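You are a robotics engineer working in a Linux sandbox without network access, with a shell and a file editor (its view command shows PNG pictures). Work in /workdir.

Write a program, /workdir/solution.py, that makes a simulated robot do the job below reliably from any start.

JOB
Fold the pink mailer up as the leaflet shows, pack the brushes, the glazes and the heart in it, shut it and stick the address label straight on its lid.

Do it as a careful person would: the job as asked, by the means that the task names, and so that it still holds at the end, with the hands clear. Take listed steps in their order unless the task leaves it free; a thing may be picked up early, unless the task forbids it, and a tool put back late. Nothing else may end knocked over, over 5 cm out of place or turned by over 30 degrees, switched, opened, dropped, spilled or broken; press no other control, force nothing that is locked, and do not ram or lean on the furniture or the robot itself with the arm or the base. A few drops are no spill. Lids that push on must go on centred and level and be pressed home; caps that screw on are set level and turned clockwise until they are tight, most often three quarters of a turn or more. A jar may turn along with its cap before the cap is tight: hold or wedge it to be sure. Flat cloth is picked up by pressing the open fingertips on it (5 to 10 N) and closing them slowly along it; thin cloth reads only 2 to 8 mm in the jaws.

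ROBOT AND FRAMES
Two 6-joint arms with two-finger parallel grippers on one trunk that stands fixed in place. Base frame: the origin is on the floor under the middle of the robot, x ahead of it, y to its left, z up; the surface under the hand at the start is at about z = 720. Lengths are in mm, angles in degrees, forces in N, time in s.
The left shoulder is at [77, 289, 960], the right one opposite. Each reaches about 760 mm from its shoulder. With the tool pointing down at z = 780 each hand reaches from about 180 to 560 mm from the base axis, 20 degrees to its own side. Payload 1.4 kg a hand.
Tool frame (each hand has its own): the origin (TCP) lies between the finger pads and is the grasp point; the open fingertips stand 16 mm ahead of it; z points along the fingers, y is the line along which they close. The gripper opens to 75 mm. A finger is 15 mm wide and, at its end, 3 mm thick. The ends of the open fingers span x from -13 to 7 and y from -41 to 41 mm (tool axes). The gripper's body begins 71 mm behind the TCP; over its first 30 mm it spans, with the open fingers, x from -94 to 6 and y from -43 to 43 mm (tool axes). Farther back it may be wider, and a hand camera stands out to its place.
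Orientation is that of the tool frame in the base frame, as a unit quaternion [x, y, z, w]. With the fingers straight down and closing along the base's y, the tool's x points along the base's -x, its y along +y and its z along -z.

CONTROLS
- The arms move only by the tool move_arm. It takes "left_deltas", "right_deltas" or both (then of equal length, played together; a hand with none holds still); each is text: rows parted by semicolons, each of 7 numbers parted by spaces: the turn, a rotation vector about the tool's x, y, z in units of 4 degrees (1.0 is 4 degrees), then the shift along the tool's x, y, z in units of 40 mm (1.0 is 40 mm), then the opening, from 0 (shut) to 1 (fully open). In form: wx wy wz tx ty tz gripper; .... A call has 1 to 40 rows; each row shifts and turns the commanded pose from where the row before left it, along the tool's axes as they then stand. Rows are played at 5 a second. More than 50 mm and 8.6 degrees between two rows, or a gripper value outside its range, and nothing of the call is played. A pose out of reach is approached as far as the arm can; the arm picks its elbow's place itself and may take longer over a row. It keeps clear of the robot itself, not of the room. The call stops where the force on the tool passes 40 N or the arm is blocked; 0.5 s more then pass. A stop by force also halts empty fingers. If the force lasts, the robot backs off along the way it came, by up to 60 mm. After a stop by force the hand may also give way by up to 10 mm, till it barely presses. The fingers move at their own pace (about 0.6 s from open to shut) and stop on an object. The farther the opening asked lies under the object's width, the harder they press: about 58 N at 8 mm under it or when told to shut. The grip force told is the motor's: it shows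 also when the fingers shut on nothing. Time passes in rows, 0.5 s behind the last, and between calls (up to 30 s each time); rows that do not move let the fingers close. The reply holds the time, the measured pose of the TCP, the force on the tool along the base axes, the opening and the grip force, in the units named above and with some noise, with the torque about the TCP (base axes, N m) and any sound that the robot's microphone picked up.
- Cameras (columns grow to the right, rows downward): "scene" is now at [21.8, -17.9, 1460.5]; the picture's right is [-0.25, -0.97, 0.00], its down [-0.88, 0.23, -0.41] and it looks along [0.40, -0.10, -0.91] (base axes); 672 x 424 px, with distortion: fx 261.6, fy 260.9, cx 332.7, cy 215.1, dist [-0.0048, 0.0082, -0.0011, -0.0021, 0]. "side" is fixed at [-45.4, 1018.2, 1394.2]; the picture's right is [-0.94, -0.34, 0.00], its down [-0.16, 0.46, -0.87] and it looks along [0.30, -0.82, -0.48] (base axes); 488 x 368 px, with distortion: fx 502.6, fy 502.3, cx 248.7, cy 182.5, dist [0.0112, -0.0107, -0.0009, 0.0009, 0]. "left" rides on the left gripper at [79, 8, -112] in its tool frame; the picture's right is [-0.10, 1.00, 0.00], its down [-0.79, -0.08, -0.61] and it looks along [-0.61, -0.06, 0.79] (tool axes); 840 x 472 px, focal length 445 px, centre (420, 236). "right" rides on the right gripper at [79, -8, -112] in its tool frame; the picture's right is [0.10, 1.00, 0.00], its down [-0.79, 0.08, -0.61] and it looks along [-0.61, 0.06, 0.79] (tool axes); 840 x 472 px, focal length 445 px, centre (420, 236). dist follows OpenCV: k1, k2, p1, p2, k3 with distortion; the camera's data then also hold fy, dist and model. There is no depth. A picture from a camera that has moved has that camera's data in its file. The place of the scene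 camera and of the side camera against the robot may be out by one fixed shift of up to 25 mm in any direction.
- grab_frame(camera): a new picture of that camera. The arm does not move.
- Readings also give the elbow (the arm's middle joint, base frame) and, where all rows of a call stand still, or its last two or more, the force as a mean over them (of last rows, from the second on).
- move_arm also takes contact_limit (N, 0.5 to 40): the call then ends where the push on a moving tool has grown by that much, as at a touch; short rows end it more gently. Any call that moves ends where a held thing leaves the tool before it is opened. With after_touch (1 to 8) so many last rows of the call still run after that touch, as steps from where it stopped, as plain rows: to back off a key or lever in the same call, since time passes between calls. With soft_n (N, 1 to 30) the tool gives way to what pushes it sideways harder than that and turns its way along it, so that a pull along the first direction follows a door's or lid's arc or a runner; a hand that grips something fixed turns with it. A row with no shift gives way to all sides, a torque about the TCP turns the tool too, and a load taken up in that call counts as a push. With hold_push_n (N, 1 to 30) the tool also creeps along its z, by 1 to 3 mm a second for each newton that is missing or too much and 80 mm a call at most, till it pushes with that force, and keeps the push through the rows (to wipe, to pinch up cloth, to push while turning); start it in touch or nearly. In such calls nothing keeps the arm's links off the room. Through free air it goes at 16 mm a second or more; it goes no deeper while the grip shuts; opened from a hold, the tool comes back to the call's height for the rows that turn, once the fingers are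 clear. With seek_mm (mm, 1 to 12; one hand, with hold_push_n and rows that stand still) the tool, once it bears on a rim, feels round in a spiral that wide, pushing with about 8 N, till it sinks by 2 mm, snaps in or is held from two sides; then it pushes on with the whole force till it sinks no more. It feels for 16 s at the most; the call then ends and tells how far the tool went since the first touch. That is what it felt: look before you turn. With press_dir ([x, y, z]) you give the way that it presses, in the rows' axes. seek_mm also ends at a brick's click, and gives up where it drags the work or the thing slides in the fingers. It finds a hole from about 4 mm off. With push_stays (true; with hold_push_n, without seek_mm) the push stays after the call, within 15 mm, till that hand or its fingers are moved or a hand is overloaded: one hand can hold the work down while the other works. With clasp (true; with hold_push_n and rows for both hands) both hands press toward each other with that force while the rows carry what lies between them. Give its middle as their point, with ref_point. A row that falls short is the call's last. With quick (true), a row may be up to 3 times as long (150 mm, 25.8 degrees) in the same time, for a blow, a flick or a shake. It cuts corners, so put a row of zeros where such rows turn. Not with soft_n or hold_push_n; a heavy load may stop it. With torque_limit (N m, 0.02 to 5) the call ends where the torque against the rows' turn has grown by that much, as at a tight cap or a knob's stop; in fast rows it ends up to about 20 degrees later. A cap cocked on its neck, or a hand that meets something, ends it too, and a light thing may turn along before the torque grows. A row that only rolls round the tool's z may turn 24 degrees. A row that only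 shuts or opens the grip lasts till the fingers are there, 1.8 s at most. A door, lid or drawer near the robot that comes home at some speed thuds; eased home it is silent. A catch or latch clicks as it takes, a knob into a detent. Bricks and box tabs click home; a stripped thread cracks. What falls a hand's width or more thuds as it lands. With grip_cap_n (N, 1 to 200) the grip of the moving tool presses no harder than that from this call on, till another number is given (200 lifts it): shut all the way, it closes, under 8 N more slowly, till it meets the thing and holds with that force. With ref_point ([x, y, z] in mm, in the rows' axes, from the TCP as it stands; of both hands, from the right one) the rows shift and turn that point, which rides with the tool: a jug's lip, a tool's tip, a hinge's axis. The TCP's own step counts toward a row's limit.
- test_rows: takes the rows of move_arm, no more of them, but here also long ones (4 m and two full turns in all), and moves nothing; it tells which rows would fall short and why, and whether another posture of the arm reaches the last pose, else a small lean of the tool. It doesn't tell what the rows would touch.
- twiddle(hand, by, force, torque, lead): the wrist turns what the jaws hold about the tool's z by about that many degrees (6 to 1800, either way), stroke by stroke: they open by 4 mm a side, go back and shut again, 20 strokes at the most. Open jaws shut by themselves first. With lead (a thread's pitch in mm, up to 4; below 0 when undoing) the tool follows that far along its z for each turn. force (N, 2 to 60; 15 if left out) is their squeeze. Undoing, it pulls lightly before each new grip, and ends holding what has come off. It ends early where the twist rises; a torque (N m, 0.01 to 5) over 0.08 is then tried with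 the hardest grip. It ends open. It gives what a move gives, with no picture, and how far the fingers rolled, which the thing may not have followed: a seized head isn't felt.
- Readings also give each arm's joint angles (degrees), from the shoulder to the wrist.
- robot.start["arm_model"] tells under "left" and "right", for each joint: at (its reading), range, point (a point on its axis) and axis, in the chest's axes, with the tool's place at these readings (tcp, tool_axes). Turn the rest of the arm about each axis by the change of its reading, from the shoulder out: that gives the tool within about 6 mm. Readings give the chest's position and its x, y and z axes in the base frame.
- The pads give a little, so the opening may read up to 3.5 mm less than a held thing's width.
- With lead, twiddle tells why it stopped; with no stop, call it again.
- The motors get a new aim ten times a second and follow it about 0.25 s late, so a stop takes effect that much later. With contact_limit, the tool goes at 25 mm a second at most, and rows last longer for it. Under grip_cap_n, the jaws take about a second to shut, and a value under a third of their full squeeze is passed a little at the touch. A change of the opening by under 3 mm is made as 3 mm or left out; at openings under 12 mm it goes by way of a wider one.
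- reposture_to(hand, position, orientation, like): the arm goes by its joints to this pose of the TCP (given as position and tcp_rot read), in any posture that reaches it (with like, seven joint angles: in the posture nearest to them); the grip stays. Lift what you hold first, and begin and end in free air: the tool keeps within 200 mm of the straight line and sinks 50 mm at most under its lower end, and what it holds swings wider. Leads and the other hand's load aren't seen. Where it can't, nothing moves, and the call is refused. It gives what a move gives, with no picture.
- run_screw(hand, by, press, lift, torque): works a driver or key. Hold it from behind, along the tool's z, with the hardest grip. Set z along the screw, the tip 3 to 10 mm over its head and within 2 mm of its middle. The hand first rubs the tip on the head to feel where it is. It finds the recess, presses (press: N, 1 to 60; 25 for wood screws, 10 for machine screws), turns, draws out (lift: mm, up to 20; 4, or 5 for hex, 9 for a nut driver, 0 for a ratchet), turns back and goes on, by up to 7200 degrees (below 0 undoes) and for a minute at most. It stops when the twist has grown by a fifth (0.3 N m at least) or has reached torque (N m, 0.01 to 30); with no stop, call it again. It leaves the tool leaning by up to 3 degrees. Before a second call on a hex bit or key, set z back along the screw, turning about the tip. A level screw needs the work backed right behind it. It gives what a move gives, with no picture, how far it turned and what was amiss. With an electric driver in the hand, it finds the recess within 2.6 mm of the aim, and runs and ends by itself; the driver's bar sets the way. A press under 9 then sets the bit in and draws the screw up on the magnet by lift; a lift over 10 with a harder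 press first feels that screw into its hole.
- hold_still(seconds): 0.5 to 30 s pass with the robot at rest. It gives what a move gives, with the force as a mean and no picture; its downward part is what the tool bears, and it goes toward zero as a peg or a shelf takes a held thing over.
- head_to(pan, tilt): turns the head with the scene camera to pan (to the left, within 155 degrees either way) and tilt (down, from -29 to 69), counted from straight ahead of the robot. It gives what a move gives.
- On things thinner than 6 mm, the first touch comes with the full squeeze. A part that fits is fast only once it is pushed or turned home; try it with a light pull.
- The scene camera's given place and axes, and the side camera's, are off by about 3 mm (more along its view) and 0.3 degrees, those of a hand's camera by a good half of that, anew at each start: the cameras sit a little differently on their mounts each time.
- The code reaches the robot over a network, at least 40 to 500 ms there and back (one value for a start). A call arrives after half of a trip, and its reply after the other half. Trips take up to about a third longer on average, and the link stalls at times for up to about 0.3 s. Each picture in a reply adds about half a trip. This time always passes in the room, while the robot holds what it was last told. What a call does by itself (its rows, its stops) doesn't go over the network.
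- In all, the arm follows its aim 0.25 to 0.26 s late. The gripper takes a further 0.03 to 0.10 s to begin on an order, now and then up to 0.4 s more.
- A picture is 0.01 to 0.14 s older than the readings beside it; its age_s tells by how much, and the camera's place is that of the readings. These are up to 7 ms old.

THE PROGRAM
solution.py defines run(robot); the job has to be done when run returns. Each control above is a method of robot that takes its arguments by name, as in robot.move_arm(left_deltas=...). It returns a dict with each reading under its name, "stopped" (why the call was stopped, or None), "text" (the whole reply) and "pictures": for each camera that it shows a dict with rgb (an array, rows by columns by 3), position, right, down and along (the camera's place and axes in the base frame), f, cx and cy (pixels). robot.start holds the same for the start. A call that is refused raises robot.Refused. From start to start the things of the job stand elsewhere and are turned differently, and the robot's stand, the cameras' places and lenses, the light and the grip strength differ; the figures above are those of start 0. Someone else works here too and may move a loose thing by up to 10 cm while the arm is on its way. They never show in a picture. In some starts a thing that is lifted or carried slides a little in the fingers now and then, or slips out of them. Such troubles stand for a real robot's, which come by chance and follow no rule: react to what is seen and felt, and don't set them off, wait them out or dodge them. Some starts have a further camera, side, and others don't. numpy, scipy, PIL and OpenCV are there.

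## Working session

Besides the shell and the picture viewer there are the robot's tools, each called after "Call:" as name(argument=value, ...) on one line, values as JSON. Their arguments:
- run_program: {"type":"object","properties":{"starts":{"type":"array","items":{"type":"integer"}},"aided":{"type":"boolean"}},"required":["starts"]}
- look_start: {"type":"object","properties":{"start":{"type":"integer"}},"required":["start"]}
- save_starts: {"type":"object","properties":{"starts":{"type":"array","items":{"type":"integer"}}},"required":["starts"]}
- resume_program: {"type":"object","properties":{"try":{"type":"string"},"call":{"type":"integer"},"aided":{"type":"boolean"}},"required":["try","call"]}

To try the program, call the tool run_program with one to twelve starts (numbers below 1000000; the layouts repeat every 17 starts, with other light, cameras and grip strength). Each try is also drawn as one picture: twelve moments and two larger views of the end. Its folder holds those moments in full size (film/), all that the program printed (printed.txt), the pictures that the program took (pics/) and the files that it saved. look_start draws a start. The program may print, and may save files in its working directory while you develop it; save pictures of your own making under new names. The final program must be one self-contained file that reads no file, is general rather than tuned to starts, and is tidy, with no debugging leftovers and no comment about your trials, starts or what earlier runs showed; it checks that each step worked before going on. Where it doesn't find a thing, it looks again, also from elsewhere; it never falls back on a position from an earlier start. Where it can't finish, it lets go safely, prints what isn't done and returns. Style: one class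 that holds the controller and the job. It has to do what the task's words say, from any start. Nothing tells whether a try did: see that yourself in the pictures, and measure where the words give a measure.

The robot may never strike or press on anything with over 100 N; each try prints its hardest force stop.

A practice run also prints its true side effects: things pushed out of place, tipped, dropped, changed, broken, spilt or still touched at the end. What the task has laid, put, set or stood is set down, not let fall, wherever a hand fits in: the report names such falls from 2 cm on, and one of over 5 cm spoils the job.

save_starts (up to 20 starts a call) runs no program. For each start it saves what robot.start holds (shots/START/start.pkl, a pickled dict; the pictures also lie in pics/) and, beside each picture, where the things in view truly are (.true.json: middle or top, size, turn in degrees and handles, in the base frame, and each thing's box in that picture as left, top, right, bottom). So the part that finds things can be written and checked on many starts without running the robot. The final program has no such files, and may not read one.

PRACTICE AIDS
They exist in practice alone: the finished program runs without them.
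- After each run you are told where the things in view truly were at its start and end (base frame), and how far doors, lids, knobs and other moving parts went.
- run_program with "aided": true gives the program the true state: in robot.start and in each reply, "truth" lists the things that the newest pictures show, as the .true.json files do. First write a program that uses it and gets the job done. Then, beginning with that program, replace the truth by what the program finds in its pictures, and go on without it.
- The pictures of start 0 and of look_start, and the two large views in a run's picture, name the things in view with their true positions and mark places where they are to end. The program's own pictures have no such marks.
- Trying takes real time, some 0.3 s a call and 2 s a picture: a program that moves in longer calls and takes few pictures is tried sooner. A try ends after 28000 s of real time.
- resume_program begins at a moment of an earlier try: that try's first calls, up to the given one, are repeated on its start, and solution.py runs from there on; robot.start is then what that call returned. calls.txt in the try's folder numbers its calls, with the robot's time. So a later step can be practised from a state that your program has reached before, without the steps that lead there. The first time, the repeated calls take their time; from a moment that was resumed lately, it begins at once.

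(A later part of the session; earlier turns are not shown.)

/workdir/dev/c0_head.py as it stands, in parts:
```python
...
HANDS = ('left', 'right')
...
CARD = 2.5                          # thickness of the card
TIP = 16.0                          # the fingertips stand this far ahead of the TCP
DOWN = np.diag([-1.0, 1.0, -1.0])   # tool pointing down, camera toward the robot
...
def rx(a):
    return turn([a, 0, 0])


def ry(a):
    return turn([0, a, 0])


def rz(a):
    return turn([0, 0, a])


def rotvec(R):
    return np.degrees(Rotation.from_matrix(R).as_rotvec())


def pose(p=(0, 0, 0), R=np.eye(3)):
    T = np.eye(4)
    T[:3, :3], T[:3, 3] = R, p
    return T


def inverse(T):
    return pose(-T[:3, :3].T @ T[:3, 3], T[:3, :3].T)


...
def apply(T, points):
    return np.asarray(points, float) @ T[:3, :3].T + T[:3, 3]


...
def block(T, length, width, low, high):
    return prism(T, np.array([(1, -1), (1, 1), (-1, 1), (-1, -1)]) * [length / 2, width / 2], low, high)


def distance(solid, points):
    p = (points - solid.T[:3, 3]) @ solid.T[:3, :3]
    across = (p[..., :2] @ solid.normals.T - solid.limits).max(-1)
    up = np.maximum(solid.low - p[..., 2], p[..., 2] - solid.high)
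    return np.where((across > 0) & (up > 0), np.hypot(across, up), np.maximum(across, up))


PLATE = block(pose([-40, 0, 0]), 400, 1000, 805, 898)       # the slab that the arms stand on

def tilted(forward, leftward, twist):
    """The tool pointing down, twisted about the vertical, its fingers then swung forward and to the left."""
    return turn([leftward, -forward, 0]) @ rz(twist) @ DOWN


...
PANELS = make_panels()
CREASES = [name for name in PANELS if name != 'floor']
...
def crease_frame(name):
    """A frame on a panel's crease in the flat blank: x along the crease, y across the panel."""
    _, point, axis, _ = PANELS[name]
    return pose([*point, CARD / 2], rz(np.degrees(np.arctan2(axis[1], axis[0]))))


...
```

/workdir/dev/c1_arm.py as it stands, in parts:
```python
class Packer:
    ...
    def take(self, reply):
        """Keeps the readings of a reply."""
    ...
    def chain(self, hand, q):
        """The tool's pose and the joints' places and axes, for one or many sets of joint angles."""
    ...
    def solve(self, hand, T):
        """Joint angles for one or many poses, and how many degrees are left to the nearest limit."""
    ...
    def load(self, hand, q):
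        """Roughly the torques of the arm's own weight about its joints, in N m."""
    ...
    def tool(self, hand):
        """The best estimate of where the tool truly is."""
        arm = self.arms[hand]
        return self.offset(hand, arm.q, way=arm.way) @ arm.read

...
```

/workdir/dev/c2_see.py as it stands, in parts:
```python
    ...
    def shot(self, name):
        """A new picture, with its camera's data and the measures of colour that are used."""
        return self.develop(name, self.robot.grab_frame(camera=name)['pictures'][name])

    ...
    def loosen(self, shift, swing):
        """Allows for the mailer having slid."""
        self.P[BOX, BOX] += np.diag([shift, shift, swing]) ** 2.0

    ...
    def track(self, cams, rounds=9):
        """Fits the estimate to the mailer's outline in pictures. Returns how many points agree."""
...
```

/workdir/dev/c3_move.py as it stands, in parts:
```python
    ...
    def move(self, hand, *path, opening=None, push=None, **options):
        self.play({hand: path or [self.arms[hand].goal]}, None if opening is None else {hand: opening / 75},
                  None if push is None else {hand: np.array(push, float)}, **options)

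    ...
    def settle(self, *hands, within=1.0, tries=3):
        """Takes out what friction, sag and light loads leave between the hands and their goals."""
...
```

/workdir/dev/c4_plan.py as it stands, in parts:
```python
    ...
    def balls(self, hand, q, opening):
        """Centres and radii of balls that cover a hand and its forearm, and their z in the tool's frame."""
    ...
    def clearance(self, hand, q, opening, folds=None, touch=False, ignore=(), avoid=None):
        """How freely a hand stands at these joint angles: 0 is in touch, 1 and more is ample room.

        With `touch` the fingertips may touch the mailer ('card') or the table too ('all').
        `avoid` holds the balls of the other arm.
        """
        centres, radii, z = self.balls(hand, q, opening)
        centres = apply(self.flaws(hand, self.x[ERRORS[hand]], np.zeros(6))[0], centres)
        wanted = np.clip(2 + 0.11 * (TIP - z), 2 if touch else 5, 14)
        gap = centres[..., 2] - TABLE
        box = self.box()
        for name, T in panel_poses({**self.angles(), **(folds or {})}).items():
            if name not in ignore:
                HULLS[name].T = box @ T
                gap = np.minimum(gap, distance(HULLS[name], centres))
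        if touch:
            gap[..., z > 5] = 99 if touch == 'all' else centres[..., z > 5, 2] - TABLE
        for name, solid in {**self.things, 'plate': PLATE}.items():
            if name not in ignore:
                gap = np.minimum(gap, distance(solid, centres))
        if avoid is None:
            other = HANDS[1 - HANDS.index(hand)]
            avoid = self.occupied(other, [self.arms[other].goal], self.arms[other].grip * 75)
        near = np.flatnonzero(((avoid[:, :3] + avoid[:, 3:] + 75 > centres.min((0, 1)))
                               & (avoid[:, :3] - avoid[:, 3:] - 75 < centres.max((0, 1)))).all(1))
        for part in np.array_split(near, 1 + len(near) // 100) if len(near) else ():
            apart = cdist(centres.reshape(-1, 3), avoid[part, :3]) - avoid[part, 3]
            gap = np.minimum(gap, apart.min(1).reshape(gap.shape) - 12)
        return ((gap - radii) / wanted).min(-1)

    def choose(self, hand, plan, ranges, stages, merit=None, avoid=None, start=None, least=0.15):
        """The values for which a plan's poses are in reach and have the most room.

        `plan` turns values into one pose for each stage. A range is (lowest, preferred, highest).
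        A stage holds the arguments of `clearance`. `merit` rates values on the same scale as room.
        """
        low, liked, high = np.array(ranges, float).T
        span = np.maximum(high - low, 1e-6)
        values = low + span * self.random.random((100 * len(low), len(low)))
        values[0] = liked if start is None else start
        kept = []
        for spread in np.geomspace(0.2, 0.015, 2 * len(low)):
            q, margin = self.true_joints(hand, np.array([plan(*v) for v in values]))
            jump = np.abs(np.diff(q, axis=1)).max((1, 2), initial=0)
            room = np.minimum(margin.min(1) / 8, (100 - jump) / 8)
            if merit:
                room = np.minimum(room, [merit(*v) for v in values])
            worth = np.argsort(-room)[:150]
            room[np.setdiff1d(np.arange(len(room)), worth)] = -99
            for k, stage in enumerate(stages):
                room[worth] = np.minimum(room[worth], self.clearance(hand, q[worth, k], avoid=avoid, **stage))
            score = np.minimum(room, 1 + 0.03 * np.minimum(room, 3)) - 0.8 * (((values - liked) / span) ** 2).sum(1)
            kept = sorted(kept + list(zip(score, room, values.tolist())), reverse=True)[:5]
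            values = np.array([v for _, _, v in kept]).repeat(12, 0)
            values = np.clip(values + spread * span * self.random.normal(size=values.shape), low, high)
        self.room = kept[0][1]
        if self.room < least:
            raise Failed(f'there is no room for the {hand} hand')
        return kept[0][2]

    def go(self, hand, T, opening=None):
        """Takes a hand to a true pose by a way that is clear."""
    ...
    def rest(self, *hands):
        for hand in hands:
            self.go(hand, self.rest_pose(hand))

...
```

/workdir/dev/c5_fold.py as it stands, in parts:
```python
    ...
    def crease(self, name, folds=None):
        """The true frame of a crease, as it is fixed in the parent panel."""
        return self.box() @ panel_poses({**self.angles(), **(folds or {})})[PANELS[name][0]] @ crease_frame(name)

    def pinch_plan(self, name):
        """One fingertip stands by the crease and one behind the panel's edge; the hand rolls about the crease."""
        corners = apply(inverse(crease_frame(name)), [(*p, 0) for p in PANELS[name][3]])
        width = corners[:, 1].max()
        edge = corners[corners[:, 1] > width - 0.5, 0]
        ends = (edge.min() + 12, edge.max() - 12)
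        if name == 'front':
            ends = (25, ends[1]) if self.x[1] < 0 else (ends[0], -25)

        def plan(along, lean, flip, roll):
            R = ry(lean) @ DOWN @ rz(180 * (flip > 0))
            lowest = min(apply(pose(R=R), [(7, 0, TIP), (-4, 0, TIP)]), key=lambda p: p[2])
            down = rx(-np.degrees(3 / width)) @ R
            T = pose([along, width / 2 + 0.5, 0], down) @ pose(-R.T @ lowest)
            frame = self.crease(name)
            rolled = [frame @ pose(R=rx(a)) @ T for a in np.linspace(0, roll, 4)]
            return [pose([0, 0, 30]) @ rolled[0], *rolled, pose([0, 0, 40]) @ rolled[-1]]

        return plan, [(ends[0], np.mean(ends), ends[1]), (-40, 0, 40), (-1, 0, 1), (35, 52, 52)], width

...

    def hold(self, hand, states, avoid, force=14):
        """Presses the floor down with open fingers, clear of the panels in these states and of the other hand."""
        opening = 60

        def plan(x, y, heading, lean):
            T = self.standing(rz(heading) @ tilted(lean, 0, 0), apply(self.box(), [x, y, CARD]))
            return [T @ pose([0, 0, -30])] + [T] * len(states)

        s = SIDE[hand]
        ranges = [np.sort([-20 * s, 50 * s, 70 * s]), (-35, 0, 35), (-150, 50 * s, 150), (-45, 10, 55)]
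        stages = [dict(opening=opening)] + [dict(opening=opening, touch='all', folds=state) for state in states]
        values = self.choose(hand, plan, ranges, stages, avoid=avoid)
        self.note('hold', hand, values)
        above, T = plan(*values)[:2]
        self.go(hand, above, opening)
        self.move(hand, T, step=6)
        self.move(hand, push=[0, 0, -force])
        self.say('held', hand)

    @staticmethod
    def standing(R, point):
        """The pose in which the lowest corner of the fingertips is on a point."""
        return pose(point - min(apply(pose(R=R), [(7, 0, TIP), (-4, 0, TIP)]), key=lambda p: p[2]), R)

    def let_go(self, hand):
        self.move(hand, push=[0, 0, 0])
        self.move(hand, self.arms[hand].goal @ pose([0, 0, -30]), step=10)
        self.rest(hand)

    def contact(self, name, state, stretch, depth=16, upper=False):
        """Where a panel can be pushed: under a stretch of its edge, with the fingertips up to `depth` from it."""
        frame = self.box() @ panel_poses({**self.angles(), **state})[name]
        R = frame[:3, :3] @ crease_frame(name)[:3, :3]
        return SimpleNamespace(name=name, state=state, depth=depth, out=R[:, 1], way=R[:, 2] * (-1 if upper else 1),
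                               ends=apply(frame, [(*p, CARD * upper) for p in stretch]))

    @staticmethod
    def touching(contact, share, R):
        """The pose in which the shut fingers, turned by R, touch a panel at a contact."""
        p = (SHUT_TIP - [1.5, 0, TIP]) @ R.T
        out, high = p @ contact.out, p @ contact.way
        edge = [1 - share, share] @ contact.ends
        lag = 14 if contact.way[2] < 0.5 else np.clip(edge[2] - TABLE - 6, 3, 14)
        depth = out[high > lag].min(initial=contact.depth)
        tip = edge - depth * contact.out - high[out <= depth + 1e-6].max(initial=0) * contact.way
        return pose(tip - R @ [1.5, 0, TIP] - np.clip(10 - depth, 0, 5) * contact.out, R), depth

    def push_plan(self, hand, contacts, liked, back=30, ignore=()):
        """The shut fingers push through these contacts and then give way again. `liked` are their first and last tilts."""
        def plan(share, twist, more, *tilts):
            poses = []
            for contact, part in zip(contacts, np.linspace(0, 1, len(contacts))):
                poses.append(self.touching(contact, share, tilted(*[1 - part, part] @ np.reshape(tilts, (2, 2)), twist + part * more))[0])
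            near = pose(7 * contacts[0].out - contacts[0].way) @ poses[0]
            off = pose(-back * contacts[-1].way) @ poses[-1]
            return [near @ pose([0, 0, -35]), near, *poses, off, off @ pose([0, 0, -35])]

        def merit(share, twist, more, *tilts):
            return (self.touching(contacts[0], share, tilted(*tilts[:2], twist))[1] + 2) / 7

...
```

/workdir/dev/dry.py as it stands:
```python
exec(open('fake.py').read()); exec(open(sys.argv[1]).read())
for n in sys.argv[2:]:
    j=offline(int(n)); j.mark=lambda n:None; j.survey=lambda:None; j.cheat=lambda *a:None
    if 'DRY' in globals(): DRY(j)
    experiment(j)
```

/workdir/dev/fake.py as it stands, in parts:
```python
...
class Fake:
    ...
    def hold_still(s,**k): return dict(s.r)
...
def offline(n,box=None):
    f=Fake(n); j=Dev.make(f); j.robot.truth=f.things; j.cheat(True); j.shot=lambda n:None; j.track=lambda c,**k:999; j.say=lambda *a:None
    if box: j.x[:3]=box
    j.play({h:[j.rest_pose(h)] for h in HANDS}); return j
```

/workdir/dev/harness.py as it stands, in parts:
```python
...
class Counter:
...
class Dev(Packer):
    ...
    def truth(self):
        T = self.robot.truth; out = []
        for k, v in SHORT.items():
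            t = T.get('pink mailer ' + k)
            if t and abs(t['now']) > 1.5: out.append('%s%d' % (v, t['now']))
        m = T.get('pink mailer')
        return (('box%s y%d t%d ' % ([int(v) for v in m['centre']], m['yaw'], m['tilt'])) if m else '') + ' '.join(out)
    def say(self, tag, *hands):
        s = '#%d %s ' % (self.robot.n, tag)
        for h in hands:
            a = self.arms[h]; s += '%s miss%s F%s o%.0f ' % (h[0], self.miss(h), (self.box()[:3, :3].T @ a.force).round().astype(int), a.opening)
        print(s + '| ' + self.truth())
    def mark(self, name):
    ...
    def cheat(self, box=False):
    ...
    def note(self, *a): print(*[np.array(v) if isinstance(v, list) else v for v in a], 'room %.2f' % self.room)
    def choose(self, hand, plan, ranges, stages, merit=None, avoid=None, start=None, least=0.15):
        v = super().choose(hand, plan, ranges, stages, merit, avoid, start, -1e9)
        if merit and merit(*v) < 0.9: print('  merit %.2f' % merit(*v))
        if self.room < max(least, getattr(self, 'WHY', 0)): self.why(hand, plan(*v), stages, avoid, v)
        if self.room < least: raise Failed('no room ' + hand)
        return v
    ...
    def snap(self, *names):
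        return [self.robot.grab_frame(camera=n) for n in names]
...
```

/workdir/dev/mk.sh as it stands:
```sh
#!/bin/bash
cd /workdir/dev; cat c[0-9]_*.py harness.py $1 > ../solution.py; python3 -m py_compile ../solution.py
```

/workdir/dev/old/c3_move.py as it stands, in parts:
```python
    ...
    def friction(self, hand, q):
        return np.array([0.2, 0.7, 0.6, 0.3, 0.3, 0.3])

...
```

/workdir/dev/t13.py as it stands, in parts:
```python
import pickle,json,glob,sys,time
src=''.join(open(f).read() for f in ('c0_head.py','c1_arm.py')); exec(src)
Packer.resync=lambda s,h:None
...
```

```bash
cd /workdir/dev; python3 - <<'E'
s=open('c5_fold.py').read()
a=s.index("    def pinch_plan"); b=s.index("    def hold(")
new='''    @staticmethod
    def straddle(grip, inset, roll, opening):
        """The pose with one fingertip on the card, `inset` inside a crease, and the other one out over the panel."""
        R = ry(grip.lean) @ DOWN @ rz(180 * (grip.flip > 0))
        lowest = min(apply(pose(R=R), [(7, 0, TIP), (-4, 0, TIP)]), key=lambda p: p[2])
        foot = [grip.along, -inset, CARD / 2 + 2.5 * np.sin(np.radians(roll))]
        return grip.frame @ pose(foot, rx(roll)) @ pose(np.array([0, opening / 2, 0]) - lowest, R)

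    def crimp_grip(self, hand, name, inset):
        """Where along a crease, and how tilted, a hand can work a panel over."""
        corners = apply(inverse(crease_frame(name)), [(*p, 0) for p in PANELS[name][3]])
        width = corners[:, 1].max()
        edge = corners[corners[:, 1] > width - 0.5, 0]
        ends = (edge.min() + 12, edge.max() - 12)
        if name == 'front':
            ends = (25, ends[1]) if hand == 'left' else (ends[0], -25)
        frame = self.crease(name)

        def grip(along, lean, flip, roll):
            return SimpleNamespace(hand=hand, frame=frame, width=width, along=along, lean=lean, flip=flip, roll=roll)

        def plan(*values):
            g = grip(*values)
            poses = [self.straddle(g, *stage) for stage in ((5, 0, 75), (5, g.roll / 2, 75), (5, g.roll, 75),
                                                            (inset, 0, 75), (inset, g.roll, 75), (inset, g.roll, 10))]
            return [pose([0, 0, 65]) @ poses[0], *poses]

        own = [name] + [child for child in CREASES if PANELS[child][0] == name]
        stages = [dict(opening=o, touch='all', ignore=own) for o in (75, 75, 75, 75, 75, 75, 10)]
        ranges = [(ends[0], np.mean(ends), ends[1]), (-40, 0, 40), (-1, 0, 1), (36, 48, 48)]
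        return grip(*self.choose(hand, plan, ranges, stages))

    def rock(self, grip, inset, rolls, gap, load=1.0, **options):
        """Rolls the hand about the pinning fingertip, from where that is now. `gap` is the jaws' width by then."""
        arm, inner = self.arms[grip.hand], 1 if grip.flip > 0 else -1
        foot = [1.5, inner * arm.opening / 2, TIP]
        slid = apply(self.tool(grip.hand), foot) - apply(self.straddle(grip, inset, rolls[0], arm.opening), foot)
        grip.frame[:2, 3] += slid[:2]
        arm.bearing = np.array([1.5, inner * gap / 2 * load, TIP])
        gaps = np.linspace(arm.opening, gap, 5)[1:]
        self.move(grip.hand, *[self.straddle(grip, inset, a, g) for a, g in zip(np.linspace(*rolls, 5)[1:], gaps)], **options)

    def crimp(self, hand, name, insets):
        """Breaks a crease with one hand: one finger pins the card down, the other one works the panel over."""
        arm, grip = self.arms[hand], self.crimp_grip(hand, name, insets[-1])
        self.note('crimp', hand, name, [grip.along, grip.lean, grip.flip, grip.roll])
        self.go(hand, pose([0, 0, 65]) @ self.straddle(grip, insets[0], 0, 75), 75)
        self.loosen(2, 0.7)
        self.track([self.shot(hand)])
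        grip.frame, level, lifted = self.crease(name), -2, False
        for inset in insets:
            T = self.straddle(grip, inset, level, 75)
            self.move(hand, pose([0, 0, 5]) @ T, step=8)
            self.settle(hand)
            self.move(hand, T, step=3)
            self.rock(grip, inset, (level, level), 75, 0.3, push=[0, 0, -18])
            self.say('down', hand)
            for _ in range(5):
                self.move(hand, opening=inset + 12, grip_cap_n=9)
                self.say('shut', hand)
                upright = lifted and arm.opening < inset + 25
                self.rock(grip, inset, (level, grip.roll), inset + 12 if upright else arm.opening)
                self.say('rolled', hand)
                lifted = lifted or arm.opening > 0.7 * grip.width
                if upright:
                    self.rock(grip, inset, (grip.roll, grip.roll), 4 + 0.25 * inset, opening=0, grip_cap_n=14)
                    self.take(self.robot.hold_still(seconds=2))
                    self.say('over', hand)
                self.rock(grip, inset, (grip.roll, grip.roll), 75, opening=75)
                self.rock(grip, inset, (grip.roll, level), 75, 0.3)
                self.say('back', hand)
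                if upright:
                    break
            self.move(hand, push=[0, 0, 0], grip_cap_n=200)
            self.move(hand, pose([0, 0, 6]) @ arm.goal)
        arm.bearing = np.array([1.5, 0, TIP])
        self.move(hand, pose([0, 0, 60]) @ arm.goal, step=10)
        self.say('off', hand)

'''
open('c5_fold.py','w').write(s[:a]+new+s[b:])
s=open('harness.py').read()
s=s.replace("""        print(s + '| ' + self.truth())""","""        t = self.truth().split(); old = getattr(self, 'told', []); self.told = t
        if t[:5] == old[:5]: t = t[5:]
        print(s + '| ' + ' '.join(w for w in t if w not in old[5:]))""")
open('harness.py','w').write(s)
E
cat > e11.py <<'E'
CK='/workdir/runs/012_start8/ck_cal.pkl'
def experiment(j):
    j.snap('scene')
    j.crimp('right','right wing',(5,42)); j.cheat(True)
    j.crimp('right','front',(5,38)); j.cheat(True); j.rest('right')
    j.crimp('left','left inner',(6,)); j.cheat(True)
    j.snap('scene'); print(j.truth())
E
time python3 dry.py e11.py 8 && ./mk.sh e11.py
```

```text
crimp right right wing [-187.6   40.     0.1   39.1] room 1.03Traceback (most recent call last):
  File "/workdir/dev/dry.py", line 5, in <module>
    experiment(j)
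    ~~~~~~~~~~^^^
  File "<string>", line 4, in experiment
  File "<string>", line 858, in crimp
  File "<string>", line 837, in rock
  File "<string>", line 609, in move
  File "<string>", line 603, in play
Failed: the right arm cannot reach [ 252. -223.  742.]

real	0m1.553s
user	0m1.617s
sys	0m0.060s
```

```bash
cd /workdir/dev; ./mk.sh e11.py
```

```text
(no output)
```

Call:
resume_program(try="012_start8", call=21, aided=true)

```text
start 8: the program ran to its end; ended at 313 s after 107 calls; force stops 0; side effects: kit box left side is still touched; kit box left roll is still touched; picture: runs/021_start8/film.png
truly, at the start (base frame, mm): pink mailer middle [375.0, -1.0, 721.0], turned -76.0 degrees; brushes middle [533.0, 399.0, 738.0], turned -58.0 degrees; pink mailer inside top [379.0, 0.0, 723.0], turned -76.0 degrees; glazes middle [471.0, 357.0, 739.0], turned -53.0 degrees; heart middle [419.0, 298.0, 738.0], turned -62.0 degrees; address label middle [413.0, -312.0, 795.0], turned -116.0 degrees; label feeder middle [453.0, -332.0, 757.0], turned -116.0 degrees; pink mailer left inner wall middle [326.0, 192.0, 721.0], turned to 0.0 degrees (shut 90.0, open 0.0); pink mailer left wall top middle [334.0, 159.0, 721.0], turned to -0.0 degrees (shut 90.0, open 0.0); pink mailer left outer wall middle [343.0, 125.0, 721.0], turned to -0.0 degrees (shut 90.0, open 0.0); pink mailer left back ear middle [432.0, 139.0, 721.0], turned to 0.0 degrees (shut 90.0, open 0.0); pink mailer left front ear middle [259.0, 94.0, 721.0], turned to -0.0 degrees (shut 90.0, open 0.0); goods board middle [471.0, 357.0, 725.0], turned -56.0 degrees; pink mailer right inner wall middle [425.0, -194.0, 721.0], turned to 0.0 degrees (shut 90.0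, open 0.0); pink mailer right front ear middle [319.0, -140.0, 721.0], turned to -0.0 degrees (shut 90.0, open 0.0); pink mailer left lid wing middle [523.0, 151.0, 721.0], turned to 0.0 degrees (shut 90.0, open 0.0)
truly, at the end (base frame, mm): pink mailer middle [353.0, -41.0, 722.0], turned -74.0 degrees; brushes middle [533.0, 399.0, 738.0], turned -58.0 degrees; pink mailer inside top [357.0, -40.0, 723.0], turned -74.0 degrees; glazes middle [471.0, 357.0, 739.0], turned -53.0 degrees; heart middle [419.0, 298.0, 738.0], turned -62.0 degrees; address label middle [413.0, -312.0, 795.0], turned -116.0 degrees; pink mailer left inner wall middle [298.0, 151.0, 722.0], turned to 0.0 degrees (shut 90.0, open 0.0); pink mailer left wall top middle [308.0, 118.0, 721.0], turned to 0.1 degrees (shut 90.0, open 0.0); pink mailer left outer wall middle [317.0, 84.0, 721.0], turned to -0.0 degrees (shut 90.0, open 0.0); pink mailer left back ear middle [406.0, 100.0, 722.0], turned to 0.0 degrees (shut 90.0, open 0.0); pink mailer left front ear middle [234.0, 51.0, 722.0], turned to 0.0 degrees (shut 90.0, open 0.0); pink mailer left lid wing middle [496.0, 115.0, 722.0], turned to 0.0 degrees (shut 90.0, open 0.0); pink mailer back wall middle [440.0, -16.0, 721.0], turned to -0.0 degrees (shut 90.0, open 0.0); pink mailer front wall middle [267.0, -66.0, 722.0], turned to 0.0 degrees (shut 90.0, open 0.0); label feeder middle [453.0, -332.0, 757.0], turned -116.0 degrees; goods board middle [471.0, 357.0, 725.0], turned -56.0 degrees
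truly, parts that move: pink mailer left inner wall turns from 90 (shut) to 0 (open) degrees: 0 at the start, 0 to 0 on the way, 0 at the end; pink mailer left wall top turns from 90 (shut) to 0 (open) degrees: -0 at the start, -0 to 0.1 on the way, 0.1 at the end; pink mailer left outer wall turns from 90 (shut) to 0 (open) degrees: -0 at the start, -0 to -0 on the way, -0 at the end; pink mailer left back ear turns from 90 (shut) to 0 (open) degrees: 0 at the start, 0 to 0 on the way, 0 at the end; pink mailer left front ear turns from 90 (shut) to 0 (open) degrees: -0 at the start, -0 to -0 on the way, 0 at the end; pink mailer right inner wall turns from 90 (shut) to 0 (open) degrees: 0 at the start, 0 to 0.1 on the way, 0.1 at the end; pink mailer right front ear turns from 90 (shut) to 0 (open) degrees: -0 at the start, -0 to 0.1 on the way, 0.1 at the end; pink mailer left lid wing turns from 90 (shut) to 0 (open) degrees: 0 at the start, 0 to 0 on the way, 0 at the end
 miss[-2.9  1.1 -3.8] F[ 0 -1 17] o53 | rw57
#66 over r miss[16.9  1.3  7.6] F[ 4 -3 21] o48 | box[380, -29, 722] y-79 t0
#68 back r miss[ 1.7 -1.8 -3.1] F[-2 -1 18] o75 | box[380, -30, 722] y-79 t0 rw21
#71 off r miss[ 0.   2.2 -0.1] F[ 1 -1 -1] o75 | rw23
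crimp right front [-31. -40.  -0.  36.] room 1.01
#79 down r miss[ 4.2 -1.7 -1.7] F[ 0 -2 19] o75 | 
#80 shut r miss[ 4.6 -0.9 -1.7] F[ 1 -2 20] o69 | box[379, -30, 721] y-79 t0
#81 rolled r miss[  0.2  13.6 -12.2] F[ 0  0 15] o37 | box[378, -30, 721] y-79 t0
#83 back r miss[ 3.4 -3.5 -2. ] F[ 0  2 16] o74 | box[378, -31, 721] y-79 t0
#84 shut r miss[ 5.2 -3.1 -2. ] F[-1  0 14] o66 | box[375, -32, 722] y-79 t0
#85 rolled r miss[ -1.5  13.5 -11.7] F[-1  1 16] o34 | box[375, -33, 722] y-79 t0
#87 back r miss[ 3.9 -3.4 -1.9] F[ 1  1 15] o75 | 
#88 shut r miss[ 4.3 -4.6 -2.1] F[ 0 -2 16] o60 | box[371, -35, 722] y-78 t0
#89 rolled r miss[ -0.8  16.9 -15.4] F[ 0 -1 15] o17 | box[369, -36, 722] y-78 t0
#91 back r miss[ 3.6 -3.4 -1.9] F[ 0  2 14] o75 | 
#92 shut r miss[ 5.2 -2.4 -2. ] F[ 1 -2 16] o57 | box[364, -36, 722] y-77 t0
#93 rolled r miss[ -0.7  14.9 -12.7] F[-1  0 16] o22 | box[363, -37, 722] y-77 t0
#95 back r miss[ 3.4 -3.9 -1.9] F[ 0  2 15] o74 | box[363, -37, 721] y-76 t0
#96 shut r miss[ 5.4 -2.  -2. ] F[ 1 -1 16] o52 | box[355, -39, 722] y-75 t0
#97 rolled r miss[ -0.6  16.  -13. ] F[-1  1 14] o15 | box[354, -39, 722] y-75 t0
#99 back r miss[ 3.6 -3.9 -2.1] F[ 0  2 14] o75 | box[354, -40, 722] y-75 t0
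#105 down r miss[ 2.4 -2.1 -0.1] F[-1  1 19] o75 | box[354, -40, 722] y-74 t0
#106 shut r miss[ 1.5 -3.5 -0.4] F[ 0  0 19] o58 | box[355, -40, 721] y-74 t0
#107 rolled r miss[-0.   5.8 -4.4] F[ 0 -2 16] o51 | 
#109 back r miss[ 4.5 -4.7 -0.8] F[ 1  3 17] o75 | box[355, -40, 722] y-74 t0
#110 shut r miss[ 4.2 -8.6 -0.4] F[-1  0 15] o50 | 
#111 rolled r miss[-1.   6.  -3.1] F[-1 -2 18] o48 | 
#113 over r miss[ 0.8  4.4 -6.8] F[-1  0 16] o0 | box[353, -41, 722] y-74 t0
#115 back r miss[ 6.1 -3.4 -1.7] F[ 1  3 15] o75 | 
#118 off r miss[0.7 1.5 1.5] F[ 0  0 -2] o75 | 
crimp left left inner [  0.  -13.7  -0.   47.3] room 1.12
  !127 None ["left hand out of reach, approached as far as the arm can: row 3 (row 3: the arm would meet the robot's body; short by 13.0 mm and 2.0 degrees)"]
FAILED an arm was stopped: out of reach [('experiment', 1034), ('crimp', 852), ('rock', 837), ('move', 609), ('play', 606), ('drive', 585), ('send', 962), ('send', 592)] room 1.117816577174251
box[353, -41, 722] y-74 t0 rw23
```

```bash
cd /workdir; head -34 runs/021_start8/printed.txt | cut -c1-130
```

```text
crimp right right wing [-186.5   40.     0.    36. ] room 0.54
#30 down r miss[ 0.8 -5.6 -3.3] F[-1 -2 20] o75 | box[375, -1, 722] y-76 t0
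#31 shut r miss[ 0.8 -5.6 -3.6] F[ 2 -4 20] o71 | box[376, -2, 722] y-76 t0
#32 rolled r miss[-14.2   1.  -17.7] F[-2  3 13] o22 | box[376, -3, 722] y-76 t0
#34 back r miss[ 1.3 -2.8 -4.8] F[-1 -1 17] o74 | 
#35 shut r miss[ 1.  -2.2 -3.8] F[ 1 -2 17] o56 | box[378, -8, 722] y-77 t0
#36 rolled r miss[ 0.7  1.5 -4.6] F[ 1  1 18] o49 | rw37
#38 back r miss[ 1.6 -2.8 -4. ] F[-1 -1 19] o75 | rw5
#39 shut r miss[ 0.7 -3.8 -4.3] F[ 0  1 17] o50 | box[381, -14, 722] y-78 t0
#40 rolled r miss[-2.8  2.2 -3. ] F[ 3 -1 19] o49 | rw38
#42 back r miss[ 2.  -3.7 -4.8] F[ 0  1 18] o75 | rw4
#43 shut r miss[ 0.8 -3.  -3.6] F[ 0  1 17] o51 | box[384, -21, 722] y-80 t0 rw2
#44 rolled r miss[-2.4  2.8 -3.2] F[ 1 -1 19] o48 | rw39
#46 back r miss[ 1.7 -2.2 -3.8] F[-1  0 18] o74 | rw10
#47 shut r miss[ 0.1 -3.  -4. ] F[-1  0 18] o54 | box[384, -29, 722] y-80 t0 rw8
#48 rolled r miss[-3.4  3.4 -5. ] F[ 1 -2 18] o50 | box[385, -29, 722] y-80 t0 rw44
#50 back r miss[ 2.5 -2.5 -3.3] F[ 0 -1 18] o74 | box[384, -29, 722] y-80 t0 rw10
#58 down r miss[ 2.8 -5.9 -3. ] F[-1 -2 20] o75 | box[378, -24, 722] y-78 t0 rw13
#59 shut r miss[ 3.3 -6.2 -3.6] F[ 0 -3 20] o73 | rw15
#60 rolled r miss[ 3.1  1.5 -9.3] F[ 2 -2 16] o54 | rw57
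#62 back r miss[ 1.5 -1.8 -3.7] F[-1  0 17] o74 | rw25
#63 shut r miss[ 2.  -2.4 -3.6] F[ 0 -1 16] o54 | box[380, -30, 722] y-79 t0
#64 rolled r miss[-2.9  1.1 -3.8] F[ 0 -1 17] o53 | rw57
#66 over r miss[16.9  1.3  7.6] F[ 4 -3 21] o48 | box[380, -29, 722] y-79 t0
#68 back r miss[ 1.7 -1.8 -3.1] F[-2 -1 18] o75 | box[380, -30, 722] y-79 t0 rw21
#71 off r miss[ 0.   2.2 -0.1] F[ 1 -1 -1] o75 | rw23
crimp right front [-31. -40.  -0.  36.] room 1.01
#79 down r miss[ 4.2 -1.7 -1.7] F[ 0 -2 19] o75 | 
#80 shut r miss[ 4.6 -0.9 -1.7] F[ 1 -2 20] o69 | box[379, -30, 721] y-79 t0
#81 rolled r miss[  0.2  13.6 -12.2] F[ 0  0 15] o37 | box[378, -30, 721] y-79 t0
#83 back r miss[ 3.4 -3.5 -2. ] F[ 0  2 16] o74 | box[378, -31, 721] y-79 t0
#84 shut r miss[ 5.2 -3.1 -2. ] F[-1  0 14] o66 | box[375, -32, 722] y-79 t0
#85 rolled r miss[ -1.5  13.5 -11.7] F[-1  1 16] o34 | box[375, -33, 722] y-79 t0
#87 back r miss[ 3.9 -3.4 -1.9] F[ 1  1 15] o75 | 
```

```bash
cd /workdir/dev
cat > e12.py <<'E'
CK='/workdir/runs/012_start8/ck_cal.pkl'
def row(A,B):
    D=inverse(A)@B
    return ' '.join(f'{v:.5f}' for v in (*rotvec(D[:3,:3])/4,*D[:3,3]/40,0.8))
def rand(j,hand,lo,hi):
    r=j.random
    while True:
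        T=pose(r.uniform(lo,hi),tilted(r.uniform(-30,55),r.uniform(-55,55),r.uniform(-170,170)))
        q,m=j.solve(hand,T)
        if m>6: return T,q
def rows(j,hand,q):
    a=j.arms[hand]; Ts=[a.command]+list(j.chain(hand,np.linspace(j.solve(hand,a.command)[0]+0,q,4)[1:])[0])
    return '; '.join(row(A,B) for A,B in zip(Ts,Ts[1:]))
def experiment(j):
    log=[]
    while len(log)<260:
        hand=HANDS[len(log)%2]; T,q=rand(j,hand,[170,-250,735],[360,250,800])
        c,r,z=j.balls(hand,q,60); g=(distance(PLATE,c)-r).min()
        if -10<g<70: log.append(('body',hand,q,j.robot.r.test_rows(**{hand+'_deltas':rows(j,hand,q)})['text']))
    while len(log)<560:
        (Tl,ql),(Tr,qr)=rand(j,'left',[330,-100,735],[520,150,830]),rand(j,'right',[330,-150,735],[520,100,830])
        (cl,rl,_),(cr,rr,_)=j.balls('left',ql,60),j.balls('right',qr,60)
        g=(cdist(cl,cr)-rl[:,None]-rr).min()
        if -10<g<60 and min((distance(PLATE,cl)-rl).min(),(distance(PLATE,cr)-rr).min())>70:
            log.append(('arms',ql,qr,j.robot.r.test_rows(left_deltas=rows(j,'left',ql),right_deltas=rows(j,'right',qr))['text']))
    pickle.dump(log,open('probe.pkl','wb'))
E
./mk.sh e12.py
```

```text
(no output)
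```

Call:
resume_program(try="012_start8", call=21)

```text
start 8: the program ran to its end; ended at 126 s after 560 calls; force stops 0; side effects: none; picture: runs/022_start8/film.png
truly, at the start (base frame, mm): pink mailer middle [375.0, -1.0, 721.0], turned -76.0 degrees; brushes middle [533.0, 399.0, 738.0], turned -58.0 degrees; pink mailer inside top [379.0, 0.0, 723.0], turned -76.0 degrees; glazes middle [471.0, 357.0, 739.0], turned -53.0 degrees; heart middle [419.0, 298.0, 738.0], turned -62.0 degrees; address label middle [413.0, -312.0, 795.0], turned -116.0 degrees; label feeder middle [453.0, -332.0, 757.0], turned -116.0 degrees; pink mailer left inner wall middle [326.0, 192.0, 721.0], turned to 0.0 degrees (shut 90.0, open 0.0); pink mailer left wall top middle [334.0, 159.0, 721.0], turned to -0.0 degrees (shut 90.0, open 0.0); pink mailer left outer wall middle [343.0, 125.0, 721.0], turned to -0.0 degrees (shut 90.0, open 0.0); pink mailer left back ear middle [432.0, 139.0, 721.0], turned to 0.0 degrees (shut 90.0, open 0.0); pink mailer left front ear middle [259.0, 94.0, 721.0], turned to -0.0 degrees (shut 90.0, open 0.0); goods board middle [471.0, 357.0, 725.0], turned -56.0 degrees; pink mailer right inner wall middle [425.0, -194.0, 721.0], turned to 0.0 degrees (shut 90.0, open 0.0); pink mailer right front ear middle [319.0, -140.0, 721.0], turned to -0.0 degrees (shut 90.0, open 0.0); pink mailer left lid wing middle [523.0, 151.0, 721.0], turned to 0.0 degrees (shut 90.0, open 0.0)
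truly, at the end (base frame, mm): pink mailer middle [375.0, -1.0, 721.0], turned -76.0 degrees; brushes middle [533.0, 399.0, 738.0], turned -58.0 degrees; pink mailer inside top [379.0, 0.0, 723.0], turned -76.0 degrees; glazes middle [471.0, 357.0, 739.0], turned -53.0 degrees; heart middle [419.0, 298.0, 738.0], turned -62.0 degrees; address label middle [413.0, -312.0, 795.0], turned -116.0 degrees; label feeder middle [453.0, -332.0, 757.0], turned -116.0 degrees; goods board middle [471.0, 357.0, 725.0], turned -56.0 degrees; pink mailer left inner wall middle [326.0, 192.0, 721.0], turned to 0.0 degrees (shut 90.0, open 0.0); pink mailer right inner wall middle [425.0, -194.0, 721.0], turned to 0.0 degrees (shut 90.0, open 0.0); pink mailer left wall top middle [334.0, 159.0, 721.0], turned to -0.0 degrees (shut 90.0, open 0.0); pink mailer right front ear middle [319.0, -140.0, 721.0], turned to -0.0 degrees (shut 90.0, open 0.0); pink mailer right wall top middle [416.0, -161.0, 721.0], turned to -0.0 degrees (shut 90.0, open 0.0); pink mailer left outer wall middle [343.0, 125.0, 721.0], turned to -0.0 degrees (shut 90.0, open 0.0); pink mailer left back ear middle [432.0, 139.0, 721.0], turned to 0.0 degrees (shut 90.0, open 0.0); pink mailer right outer wall middle [408.0, -127.0, 721.0], turned to -0.0 degrees (shut 90.0, open 0.0)
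truly, parts that move: pink mailer left inner wall turns from 90 (shut) to 0 (open) degrees: 0 at the start, 0 to 0 on the way, 0 at the end; pink mailer left wall top turns from 90 (shut) to 0 (open) degrees: -0 at the start, -0 to -0 on the way, -0 at the end; pink mailer left outer wall turns from 90 (shut) to 0 (open) degrees: -0 at the start, -0 to -0 on the way, -0 at the end; pink mailer left back ear turns from 90 (shut) to 0 (open) degrees: 0 at the start, 0 to 0 on the way, 0 at the end; pink mailer left front ear turns from 90 (shut) to 0 (open) degrees: -0 at the start, -0 to -0 on the way, -0 at the end; pink mailer right inner wall turns from 90 (shut) to 0 (open) degrees: 0 at the start, 0 to 0 on the way, 0 at the end; pink mailer right front ear turns from 90 (shut) to 0 (open) degrees: -0 at the start, -0 to -0 on the way, -0 at the end; pink mailer left lid wing turns from 90 (shut) to 0 (open) degrees: 0 at the start, 0 to 0 on the way, 0 at the end
```

```bash
cd /workdir/dev; cat > t15.py <<'E'
exec(open('fake.py').read())
import re,collections
j=offline(8); log=pickle.load(open('/workdir/runs/022_start8/probe.pkl','rb'))
print(collections.Counter(re.sub(r'[\d.]+','#',l[3])[:150] for l in log).most_common(8))
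B=[];A=[]
for l in log:
    if l[0]=='body':
        c,r,z=j.balls(l[1],l[2],60); d=distance(PLATE,c)-r; k=d.argmin(); B.append((d.min(),'body' in l[3],'in reach' in l[3],k,c[k].round()))
    else:
        (cl,rl,_),(cr,rr,_)=j.balls('left',l[1],60),j.balls('right',l[2],60); d=cdist(cl,cr)-rl[:,None]-rr
        A.append((d.min(),'other arm' in l[3],'every row is in reach' in l[3],np.unravel_index(d.argmin(),d.shape)))
for name,L in (('body',B),('arms',A)):
    for lo in range(-10,70,10):
        s=[x for x in L if lo<=x[0]<lo+10]; print(name,lo,len(s),'hit',sum(x[1] for x in s),'ok',sum(x[2] and not x[1] for x in s))
print(len(r)); print([(int(x[0]),int(x[3]),x[4].tolist()) for x in B if x[1] and x[0]>25][:30])
print([(int(x[0]),int(x[3][0]),int(x[3][1])) for x in A if x[1] and x[0]>20])
E
python3 t15.py
```

```text
[('every row is in reach', 465), ('left hand would fall short: row # (row #: the arm would meet the other arm; short by # mm and # degrees; another posture of the arm reaches the last p', 51), ("left hand would fall short: row # (row #: the arm would meet the robot's body; short by # mm and # degrees; no clear posture reaches the last pose fro", 17), ("right hand would fall short: row # (row #: the arm would meet the robot's body; short by # mm and # degrees; no clear posture reaches the last pose fr", 17), ('right hand would fall short: row # (row #: the arm would meet the other arm; short by # mm and # degrees; another posture of the arm reaches the last ', 8), ("right hand would fall short: row # (row #: the arm would meet the robot's body; short by # mm and # degrees; another posture of the arm reaches the la", 2)]
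body -10 36 hit 26 ok 10
body 0 37 hit 8 ok 29
body 10 42 hit 2 ok 40
body 20 29 hit 0 ok 29
body 30 34 hit 0 ok 34
body 40 33 hit 0 ok 33
body 50 30 hit 0 ok 30
body 60 19 hit 0 ok 19
arms -10 74 hit 34 ok 40
arms 0 72 hit 12 ok 60
arms 10 37 hit 9 ok 28
arms 20 32 hit 4 ok 28
arms 30 29 hit 0 ok 29
arms 40 30 hit 0 ok 30
arms 50 26 hit 0 ok 26
arms 60 0 hit 0 ok 0
152
[]
[(25, 143, 142), (20, 145, 143), (22, 145, 107), (25, 146, 87)]
```

```bash
cd /workdir/dev; python3 - <<'E'
s=open('c5_fold.py').read()
a=s.index("    def rock("); b=s.index("    def hold(")
new='''    def finger(self, grip, which):
        """Where the pinning (1) or the working (-1) fingertip is, in the frame of the crease."""
        y = which * (1 if grip.flip > 0 else -1) * self.arms[grip.hand].opening / 2
        return apply(inverse(grip.frame) @ self.tool(grip.hand), [1.5, y, TIP])

    def rock(self, grip, inset, rolls, gap, load=1.0, lift=0.0, **options):
        """Rolls the hand about the pinning fingertip. `gap` is the jaws' width by then."""
        arm = self.arms[grip.hand]
        arm.bearing = np.array([1.5, (1 if grip.flip > 0 else -1) * gap / 2 * load, TIP])
        stages = np.linspace((rolls[0], arm.opening), (rolls[1], gap), 5)[1:]
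        self.move(grip.hand, *[pose([0, 0, lift]) @ self.straddle(grip, inset, *stage) for stage in stages], **options)

    def land(self, grip, inset, roll, gap, force, load):
        """Sets the pinning fingertip down."""
        T = self.straddle(grip, inset, roll, gap)
        self.move(grip.hand, pose([0, 0, 5]) @ T, opening=gap, step=8, grip_cap_n=200)
        self.settle(grip.hand, tries=2)
        self.move(grip.hand, T, step=3)
        self.rock(grip, inset, (roll, roll), gap, load, push=[0, 0, -force])

    def take_off(self, grip, inset):
        self.rock(grip, inset, (grip.roll, grip.roll), 75, opening=75, push=[0, 0, 0])
        self.rock(grip, inset, (grip.roll, 2), 75, lift=7)

    def pry(self, grip):
        """Lifts a panel that lies flat: the working finger feels its way to the edge and takes it along by friction."""
        hand, arm, gap = grip.hand, self.arms[grip.hand], grip.width + 7
        self.land(grip, 2, -2.5, gap, 4, 0)
        self.say('down', hand)
        self.rock(grip, 11, (-2.5, -2.5), gap, 0, push=-2.5 * grip.frame[:3, 1] - [0, 0, 4])
        self.say('swept', hand)
        inset = -self.finger(grip, 1)[1]
        self.rock(grip, inset, (-2.5, -2.5), gap, 0.4, push=[0, 0, -16])
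        self.move(hand, opening=0, grip_cap_n=8)
        self.say('shut', hand)
        grip.frame = grip.frame @ pose([0, self.finger(grip, -1)[1] - grip.width, 0])
        gap, inset = arm.opening, -self.finger(grip, 1)[1]
        self.rock(grip, inset, (-2.5, grip.roll), gap)
        self.say('rolled', hand)
        held = arm.opening > max(gap - 15, 0.7 * grip.width)
        self.take_off(grip, inset)
        self.say('back', hand)
        return held

    def bend(self, grip, inset):
        """Bends a raised panel further. Returns whether it slid up between the fingers and went right over."""
        hand, arm = grip.hand, self.arms[grip.hand]
        self.land(grip, inset, 2, 75, 18, 1)
        self.move(hand, opening=inset + 12, grip_cap_n=10)
        self.say('shut', hand)
        upright = arm.opening < inset + 0.55 * grip.width
        inset = -self.finger(grip, 1)[1]
        self.rock(grip, inset, (2, grip.roll), arm.grip * 75 if upright else arm.opening)
        self.say('rolled', hand)
        if upright:
            self.rock(grip, inset, (grip.roll, grip.roll), 4 + 0.25 * inset, opening=0, grip_cap_n=14)
            self.take(self.robot.hold_still(seconds=2))
            self.say('over', hand)
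            self.rock(grip, inset, (grip.roll, 2), 75, opening=75)
            self.rock(grip, inset, (2, 2), 75, push=[0, 0, 0])
            self.rock(grip, inset, (2, 2), 75, lift=7)
        else:
            self.take_off(grip, inset)
        self.say('back', hand)
        return upright

    def crimp(self, hand, name, insets):
        """Breaks a crease with one hand: one finger pins the card down, the other one works the panel over."""
        arm, grip = self.arms[hand], self.crimp_grip(hand, name, insets[-1])
        self.note('crimp', hand, name, [grip.along, grip.lean, grip.flip, grip.roll])
        self.go(hand, pose([0, 0, 65]) @ self.straddle(grip, insets[0], 0, 75), 75)
        self.loosen(2, 0.7)
        self.track([self.shot(hand)])
        grip.frame = self.crease(name)
        if any(self.pry(grip) for _ in range(3)):
            for inset in insets:
                any(self.bend(grip, inset) for _ in range(5))
        arm.bearing = np.array([1.5, 0, TIP])
        self.move(hand, pose([0, 0, 60]) @ arm.goal, step=10, grip_cap_n=200)
        self.say('off', hand)

'''
open('c5_fold.py','w').write(s[:a]+new+s[b:])
s=open('c0_head.py').read()
s=s.replace("PLATE = block(pose([-40, 0, 0]), 400, 1000, 805, 898)       # the slab that the arms stand on","PLATE = block(pose([-20, 0, 0]), 410, 1000, 785, 918)       # the slab that the arms stand on, with their margin")
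open('c0_head.py','w').write(s)
E
./mk.sh e11.py
```

```text
(no output)
```

Call:
resume_program(try="012_start8", call=21, aided=true)

```text
start 8: the program ran to its end; ended at 223 s after 79 calls; force stops 0; side effects: none; picture: runs/023_start8/film.png
truly, at the start (base frame, mm): pink mailer middle [375.0, -1.0, 721.0], turned -76.0 degrees; brushes middle [533.0, 399.0, 738.0], turned -58.0 degrees; pink mailer inside top [379.0, 0.0, 723.0], turned -76.0 degrees; glazes middle [471.0, 357.0, 739.0], turned -53.0 degrees; heart middle [419.0, 298.0, 738.0], turned -62.0 degrees; address label middle [413.0, -312.0, 795.0], turned -116.0 degrees; label feeder middle [453.0, -332.0, 757.0], turned -116.0 degrees; pink mailer left inner wall middle [326.0, 192.0, 721.0], turned to 0.0 degrees (shut 90.0, open 0.0); pink mailer left wall top middle [334.0, 159.0, 721.0], turned to -0.0 degrees (shut 90.0, open 0.0); pink mailer left outer wall middle [343.0, 125.0, 721.0], turned to -0.0 degrees (shut 90.0, open 0.0); pink mailer left back ear middle [432.0, 139.0, 721.0], turned to 0.0 degrees (shut 90.0, open 0.0); pink mailer left front ear middle [259.0, 94.0, 721.0], turned to -0.0 degrees (shut 90.0, open 0.0); goods board middle [471.0, 357.0, 725.0], turned -56.0 degrees; pink mailer right inner wall middle [425.0, -194.0, 721.0], turned to 0.0 degrees (shut 90.0, open 0.0); pink mailer right front ear middle [319.0, -140.0, 721.0], turned to -0.0 degrees (shut 90.0, open 0.0); pink mailer left lid wing middle [523.0, 151.0, 721.0], turned to 0.0 degrees (shut 90.0, open 0.0)
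truly, at the end (base frame, mm): pink mailer middle [372.0, 2.0, 722.0], turned -73.0 degrees; brushes middle [533.0, 399.0, 738.0], turned -58.0 degrees; pink mailer inside top [376.0, 4.0, 723.0], turned -73.0 degrees; glazes middle [471.0, 357.0, 739.0], turned -53.0 degrees; heart middle [419.0, 298.0, 738.0], turned -62.0 degrees; address label middle [413.0, -312.0, 795.0], turned -116.0 degrees; pink mailer right lid wing middle [572.0, -31.0, 744.0], turned to 78.8 degrees (shut 90.0, open 0.0); pink mailer right back ear middle [494.0, -87.0, 722.0], turned to 0.1 degrees (shut 90.0, open 0.0); pink mailer lid middle [544.0, 56.0, 721.0], turned to 0.0 degrees (shut 90.0, open 0.0); pink mailer tuck flap middle [625.0, 82.0, 722.0], turned to 0.1 degrees (shut 90.0, open 0.0); pink mailer back wall middle [459.0, 30.0, 722.0], turned to -0.0 degrees (shut 90.0, open 0.0); mailer leaflet middle [772.0, -4.0, 853.0], turned -90.0 degrees; pink mailer right outer wall middle [411.0, -122.0, 722.0], turned to 0.0 degrees (shut 90.0, open 0.0); pink mailer right wall top middle [422.0, -155.0, 722.0], turned to -0.0 degrees (shut 90.0, open 0.0); pink mailer right inner wall middle [432.0, -188.0, 722.0], turned to -0.0 degrees (shut 90.0, open 0.0); pink mailer left lid wing middle [511.0, 162.0, 722.0], turned to 0.0 degrees (shut 90.0, open 0.0)
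truly, parts that move: pink mailer left inner wall turns from 90 (shut) to 0 (open) degrees: 0 at the start, 0 to 0 on the way, 0 at the end; pink mailer left wall top turns from 90 (shut) to 0 (open) degrees: -0 at the start, -0 to -0 on the way, -0 at the end; pink mailer left outer wall turns from 90 (shut) to 0 (open) degrees: -0 at the start, -0 to -0 on the way, -0 at the end; pink mailer left back ear turns from 90 (shut) to 0 (open) degrees: 0 at the start, 0 to 0 on the way, 0 at the end; pink mailer left front ear turns from 90 (shut) to 0 (open) degrees: -0 at the start, -0 to -0 on the way, -0 at the end; pink mailer right inner wall turns from 90 (shut) to 0 (open) degrees: 0 at the start, 0 to 0 on the way, -0 at the end; pink mailer right front ear turns from 90 (shut) to 0 (open) degrees: -0 at the start, -0 to -0 on the way, -0 at the end; pink mailer left lid wing turns from 90 (shut) to 0 (open) degrees: 0 at the start, 0 to 0 on the way, 0 at the end
crimp right right wing [-186.5   40.     0.    36. ] room 0.54
#29 down r miss[-0.2 -0.4  0.3] F[ 0 -2  6] o60 | box[375, -1, 722] y-76 t0
#30 swept r miss[ 1.1 -0.3  1. ] F[ 3 -1  6] o60 | box[375, 0, 722] y-75 t0
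#32 shut r miss[ 4.7 -4.  -3. ] F[ 0 -4 18] o58 | box[376, -1, 722] y-75 t0
#33 rolled r miss[ 0.7 -2.  -4.9] F[ 2 -3 18] o50 | box[375, 0, 722] y-75 t0 rw37
#35 back r miss[-0.4 -0.3 -4.1] F[-1  4 -2] o75 | box[376, 0, 722] y-75 t0 rw13
#41 shut r miss[-3.9 -5.4 -5.5] F[-1  0 18] o53 | box[376, -1, 722] y-75 t0
#42 rolled r miss[-2.8 -2.6 -3.7] F[ 0 -1 20] o49 | rw48
#44 back r miss[-1.1 -1.1 -2.5] F[-1  1 -1] o75 | rw20
#49 shut r miss[-5.  -3.2 -4.6] F[ 0 -2 19] o53 | box[376, -2, 722] y-75 t0
#50 rolled r miss[-2.9 -1.7 -4.3] F[ 0 -2 19] o48 | box[376, -1, 722] y-75 t0 rw56
#52 back r miss[-1.5  0.5 -1.6] F[0 1 0] o75 | box[377, -2, 722] y-75 t0 rw24
#58 shut r miss[-4.8 -3.9 -5. ] F[ 0 -4 21] o52 | box[378, -2, 722] y-75 t0
#59 rolled r miss[-2.2 -2.1 -4.4] F[ 0 -1 19] o47 | rw60
#61 back r miss[-0.5 -1.2 -4.9] F[-1  3 -1] o75 | rw26
#67 shut r miss[-4.1 -6.1 -6.2] F[-1 -1 19] o53 | box[378, -3, 722] y-75 t0
#68 rolled r miss[-2.9 -3.2 -4.4] F[-1 -1 20] o45 | box[378, -2, 722] y-75 t0 rw63
#70 back r miss[-1.8 -2.3 -5.4] F[-2  4 -2] o75 | box[378, -3, 722] y-75 t0 rw30
#75 shut r miss[-6.2 -3.7 -4.5] F[ 0 -3 20] o52 | 
#76 rolled r miss[-2.1 -2.6 -5.4] F[ 0 -3 20] o44 | rw66
#78 back r miss[-0.9 -2.9 -5.3] F[-1  2 -1] o75 | rw32
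#83 shut r miss[ 2.4 -4.6 -3.8] F[ 1 -2 19] o74 | box[373, 2, 722] y-73 t0 rw31
#84 rolled r miss[-1.1 -3.6 -8.8] F[ 0  0 17] o55 | rw75
#86 back r miss[-1.6 -3.6 -5.8] F[-1  3 -1] o75 | box[372, 3, 722] y-73 t0 rw34
#92 shut r miss[ 2.3 -4.8 -4.1] F[ 1 -3 20] o71 | box[372, 2, 722] y-73 t0
#93 rolled r miss[-2.  -3.1 -3.7] F[ 1 -3 19] o54 | rw85
#95 over r miss[-0.6 -3.4 -2.1] F[-2  1 19] o12 | rw141
#98 back r miss[ 2.  -2.6 -5.4] F[0 0 0] o75 | rw78
#99 off r miss[ 0.6  0.7 -4.6] F[ 0 -1 -1] o75 | 
  why right [-38.7 -24.7   0.2  36. ] room 0.09 3: c0.4 right outer; 5: c0.4 right outer; 6: lim1 [22 77 52 84 61 94] c0.1 right outer
FAILED no room right [('experiment', 1067), ('crimp', 897), ('crimp_grip', 827), ('choose', 1038)] room 0.09011986814754458
box[372, 2, 722] y-73 t0 rw78
```

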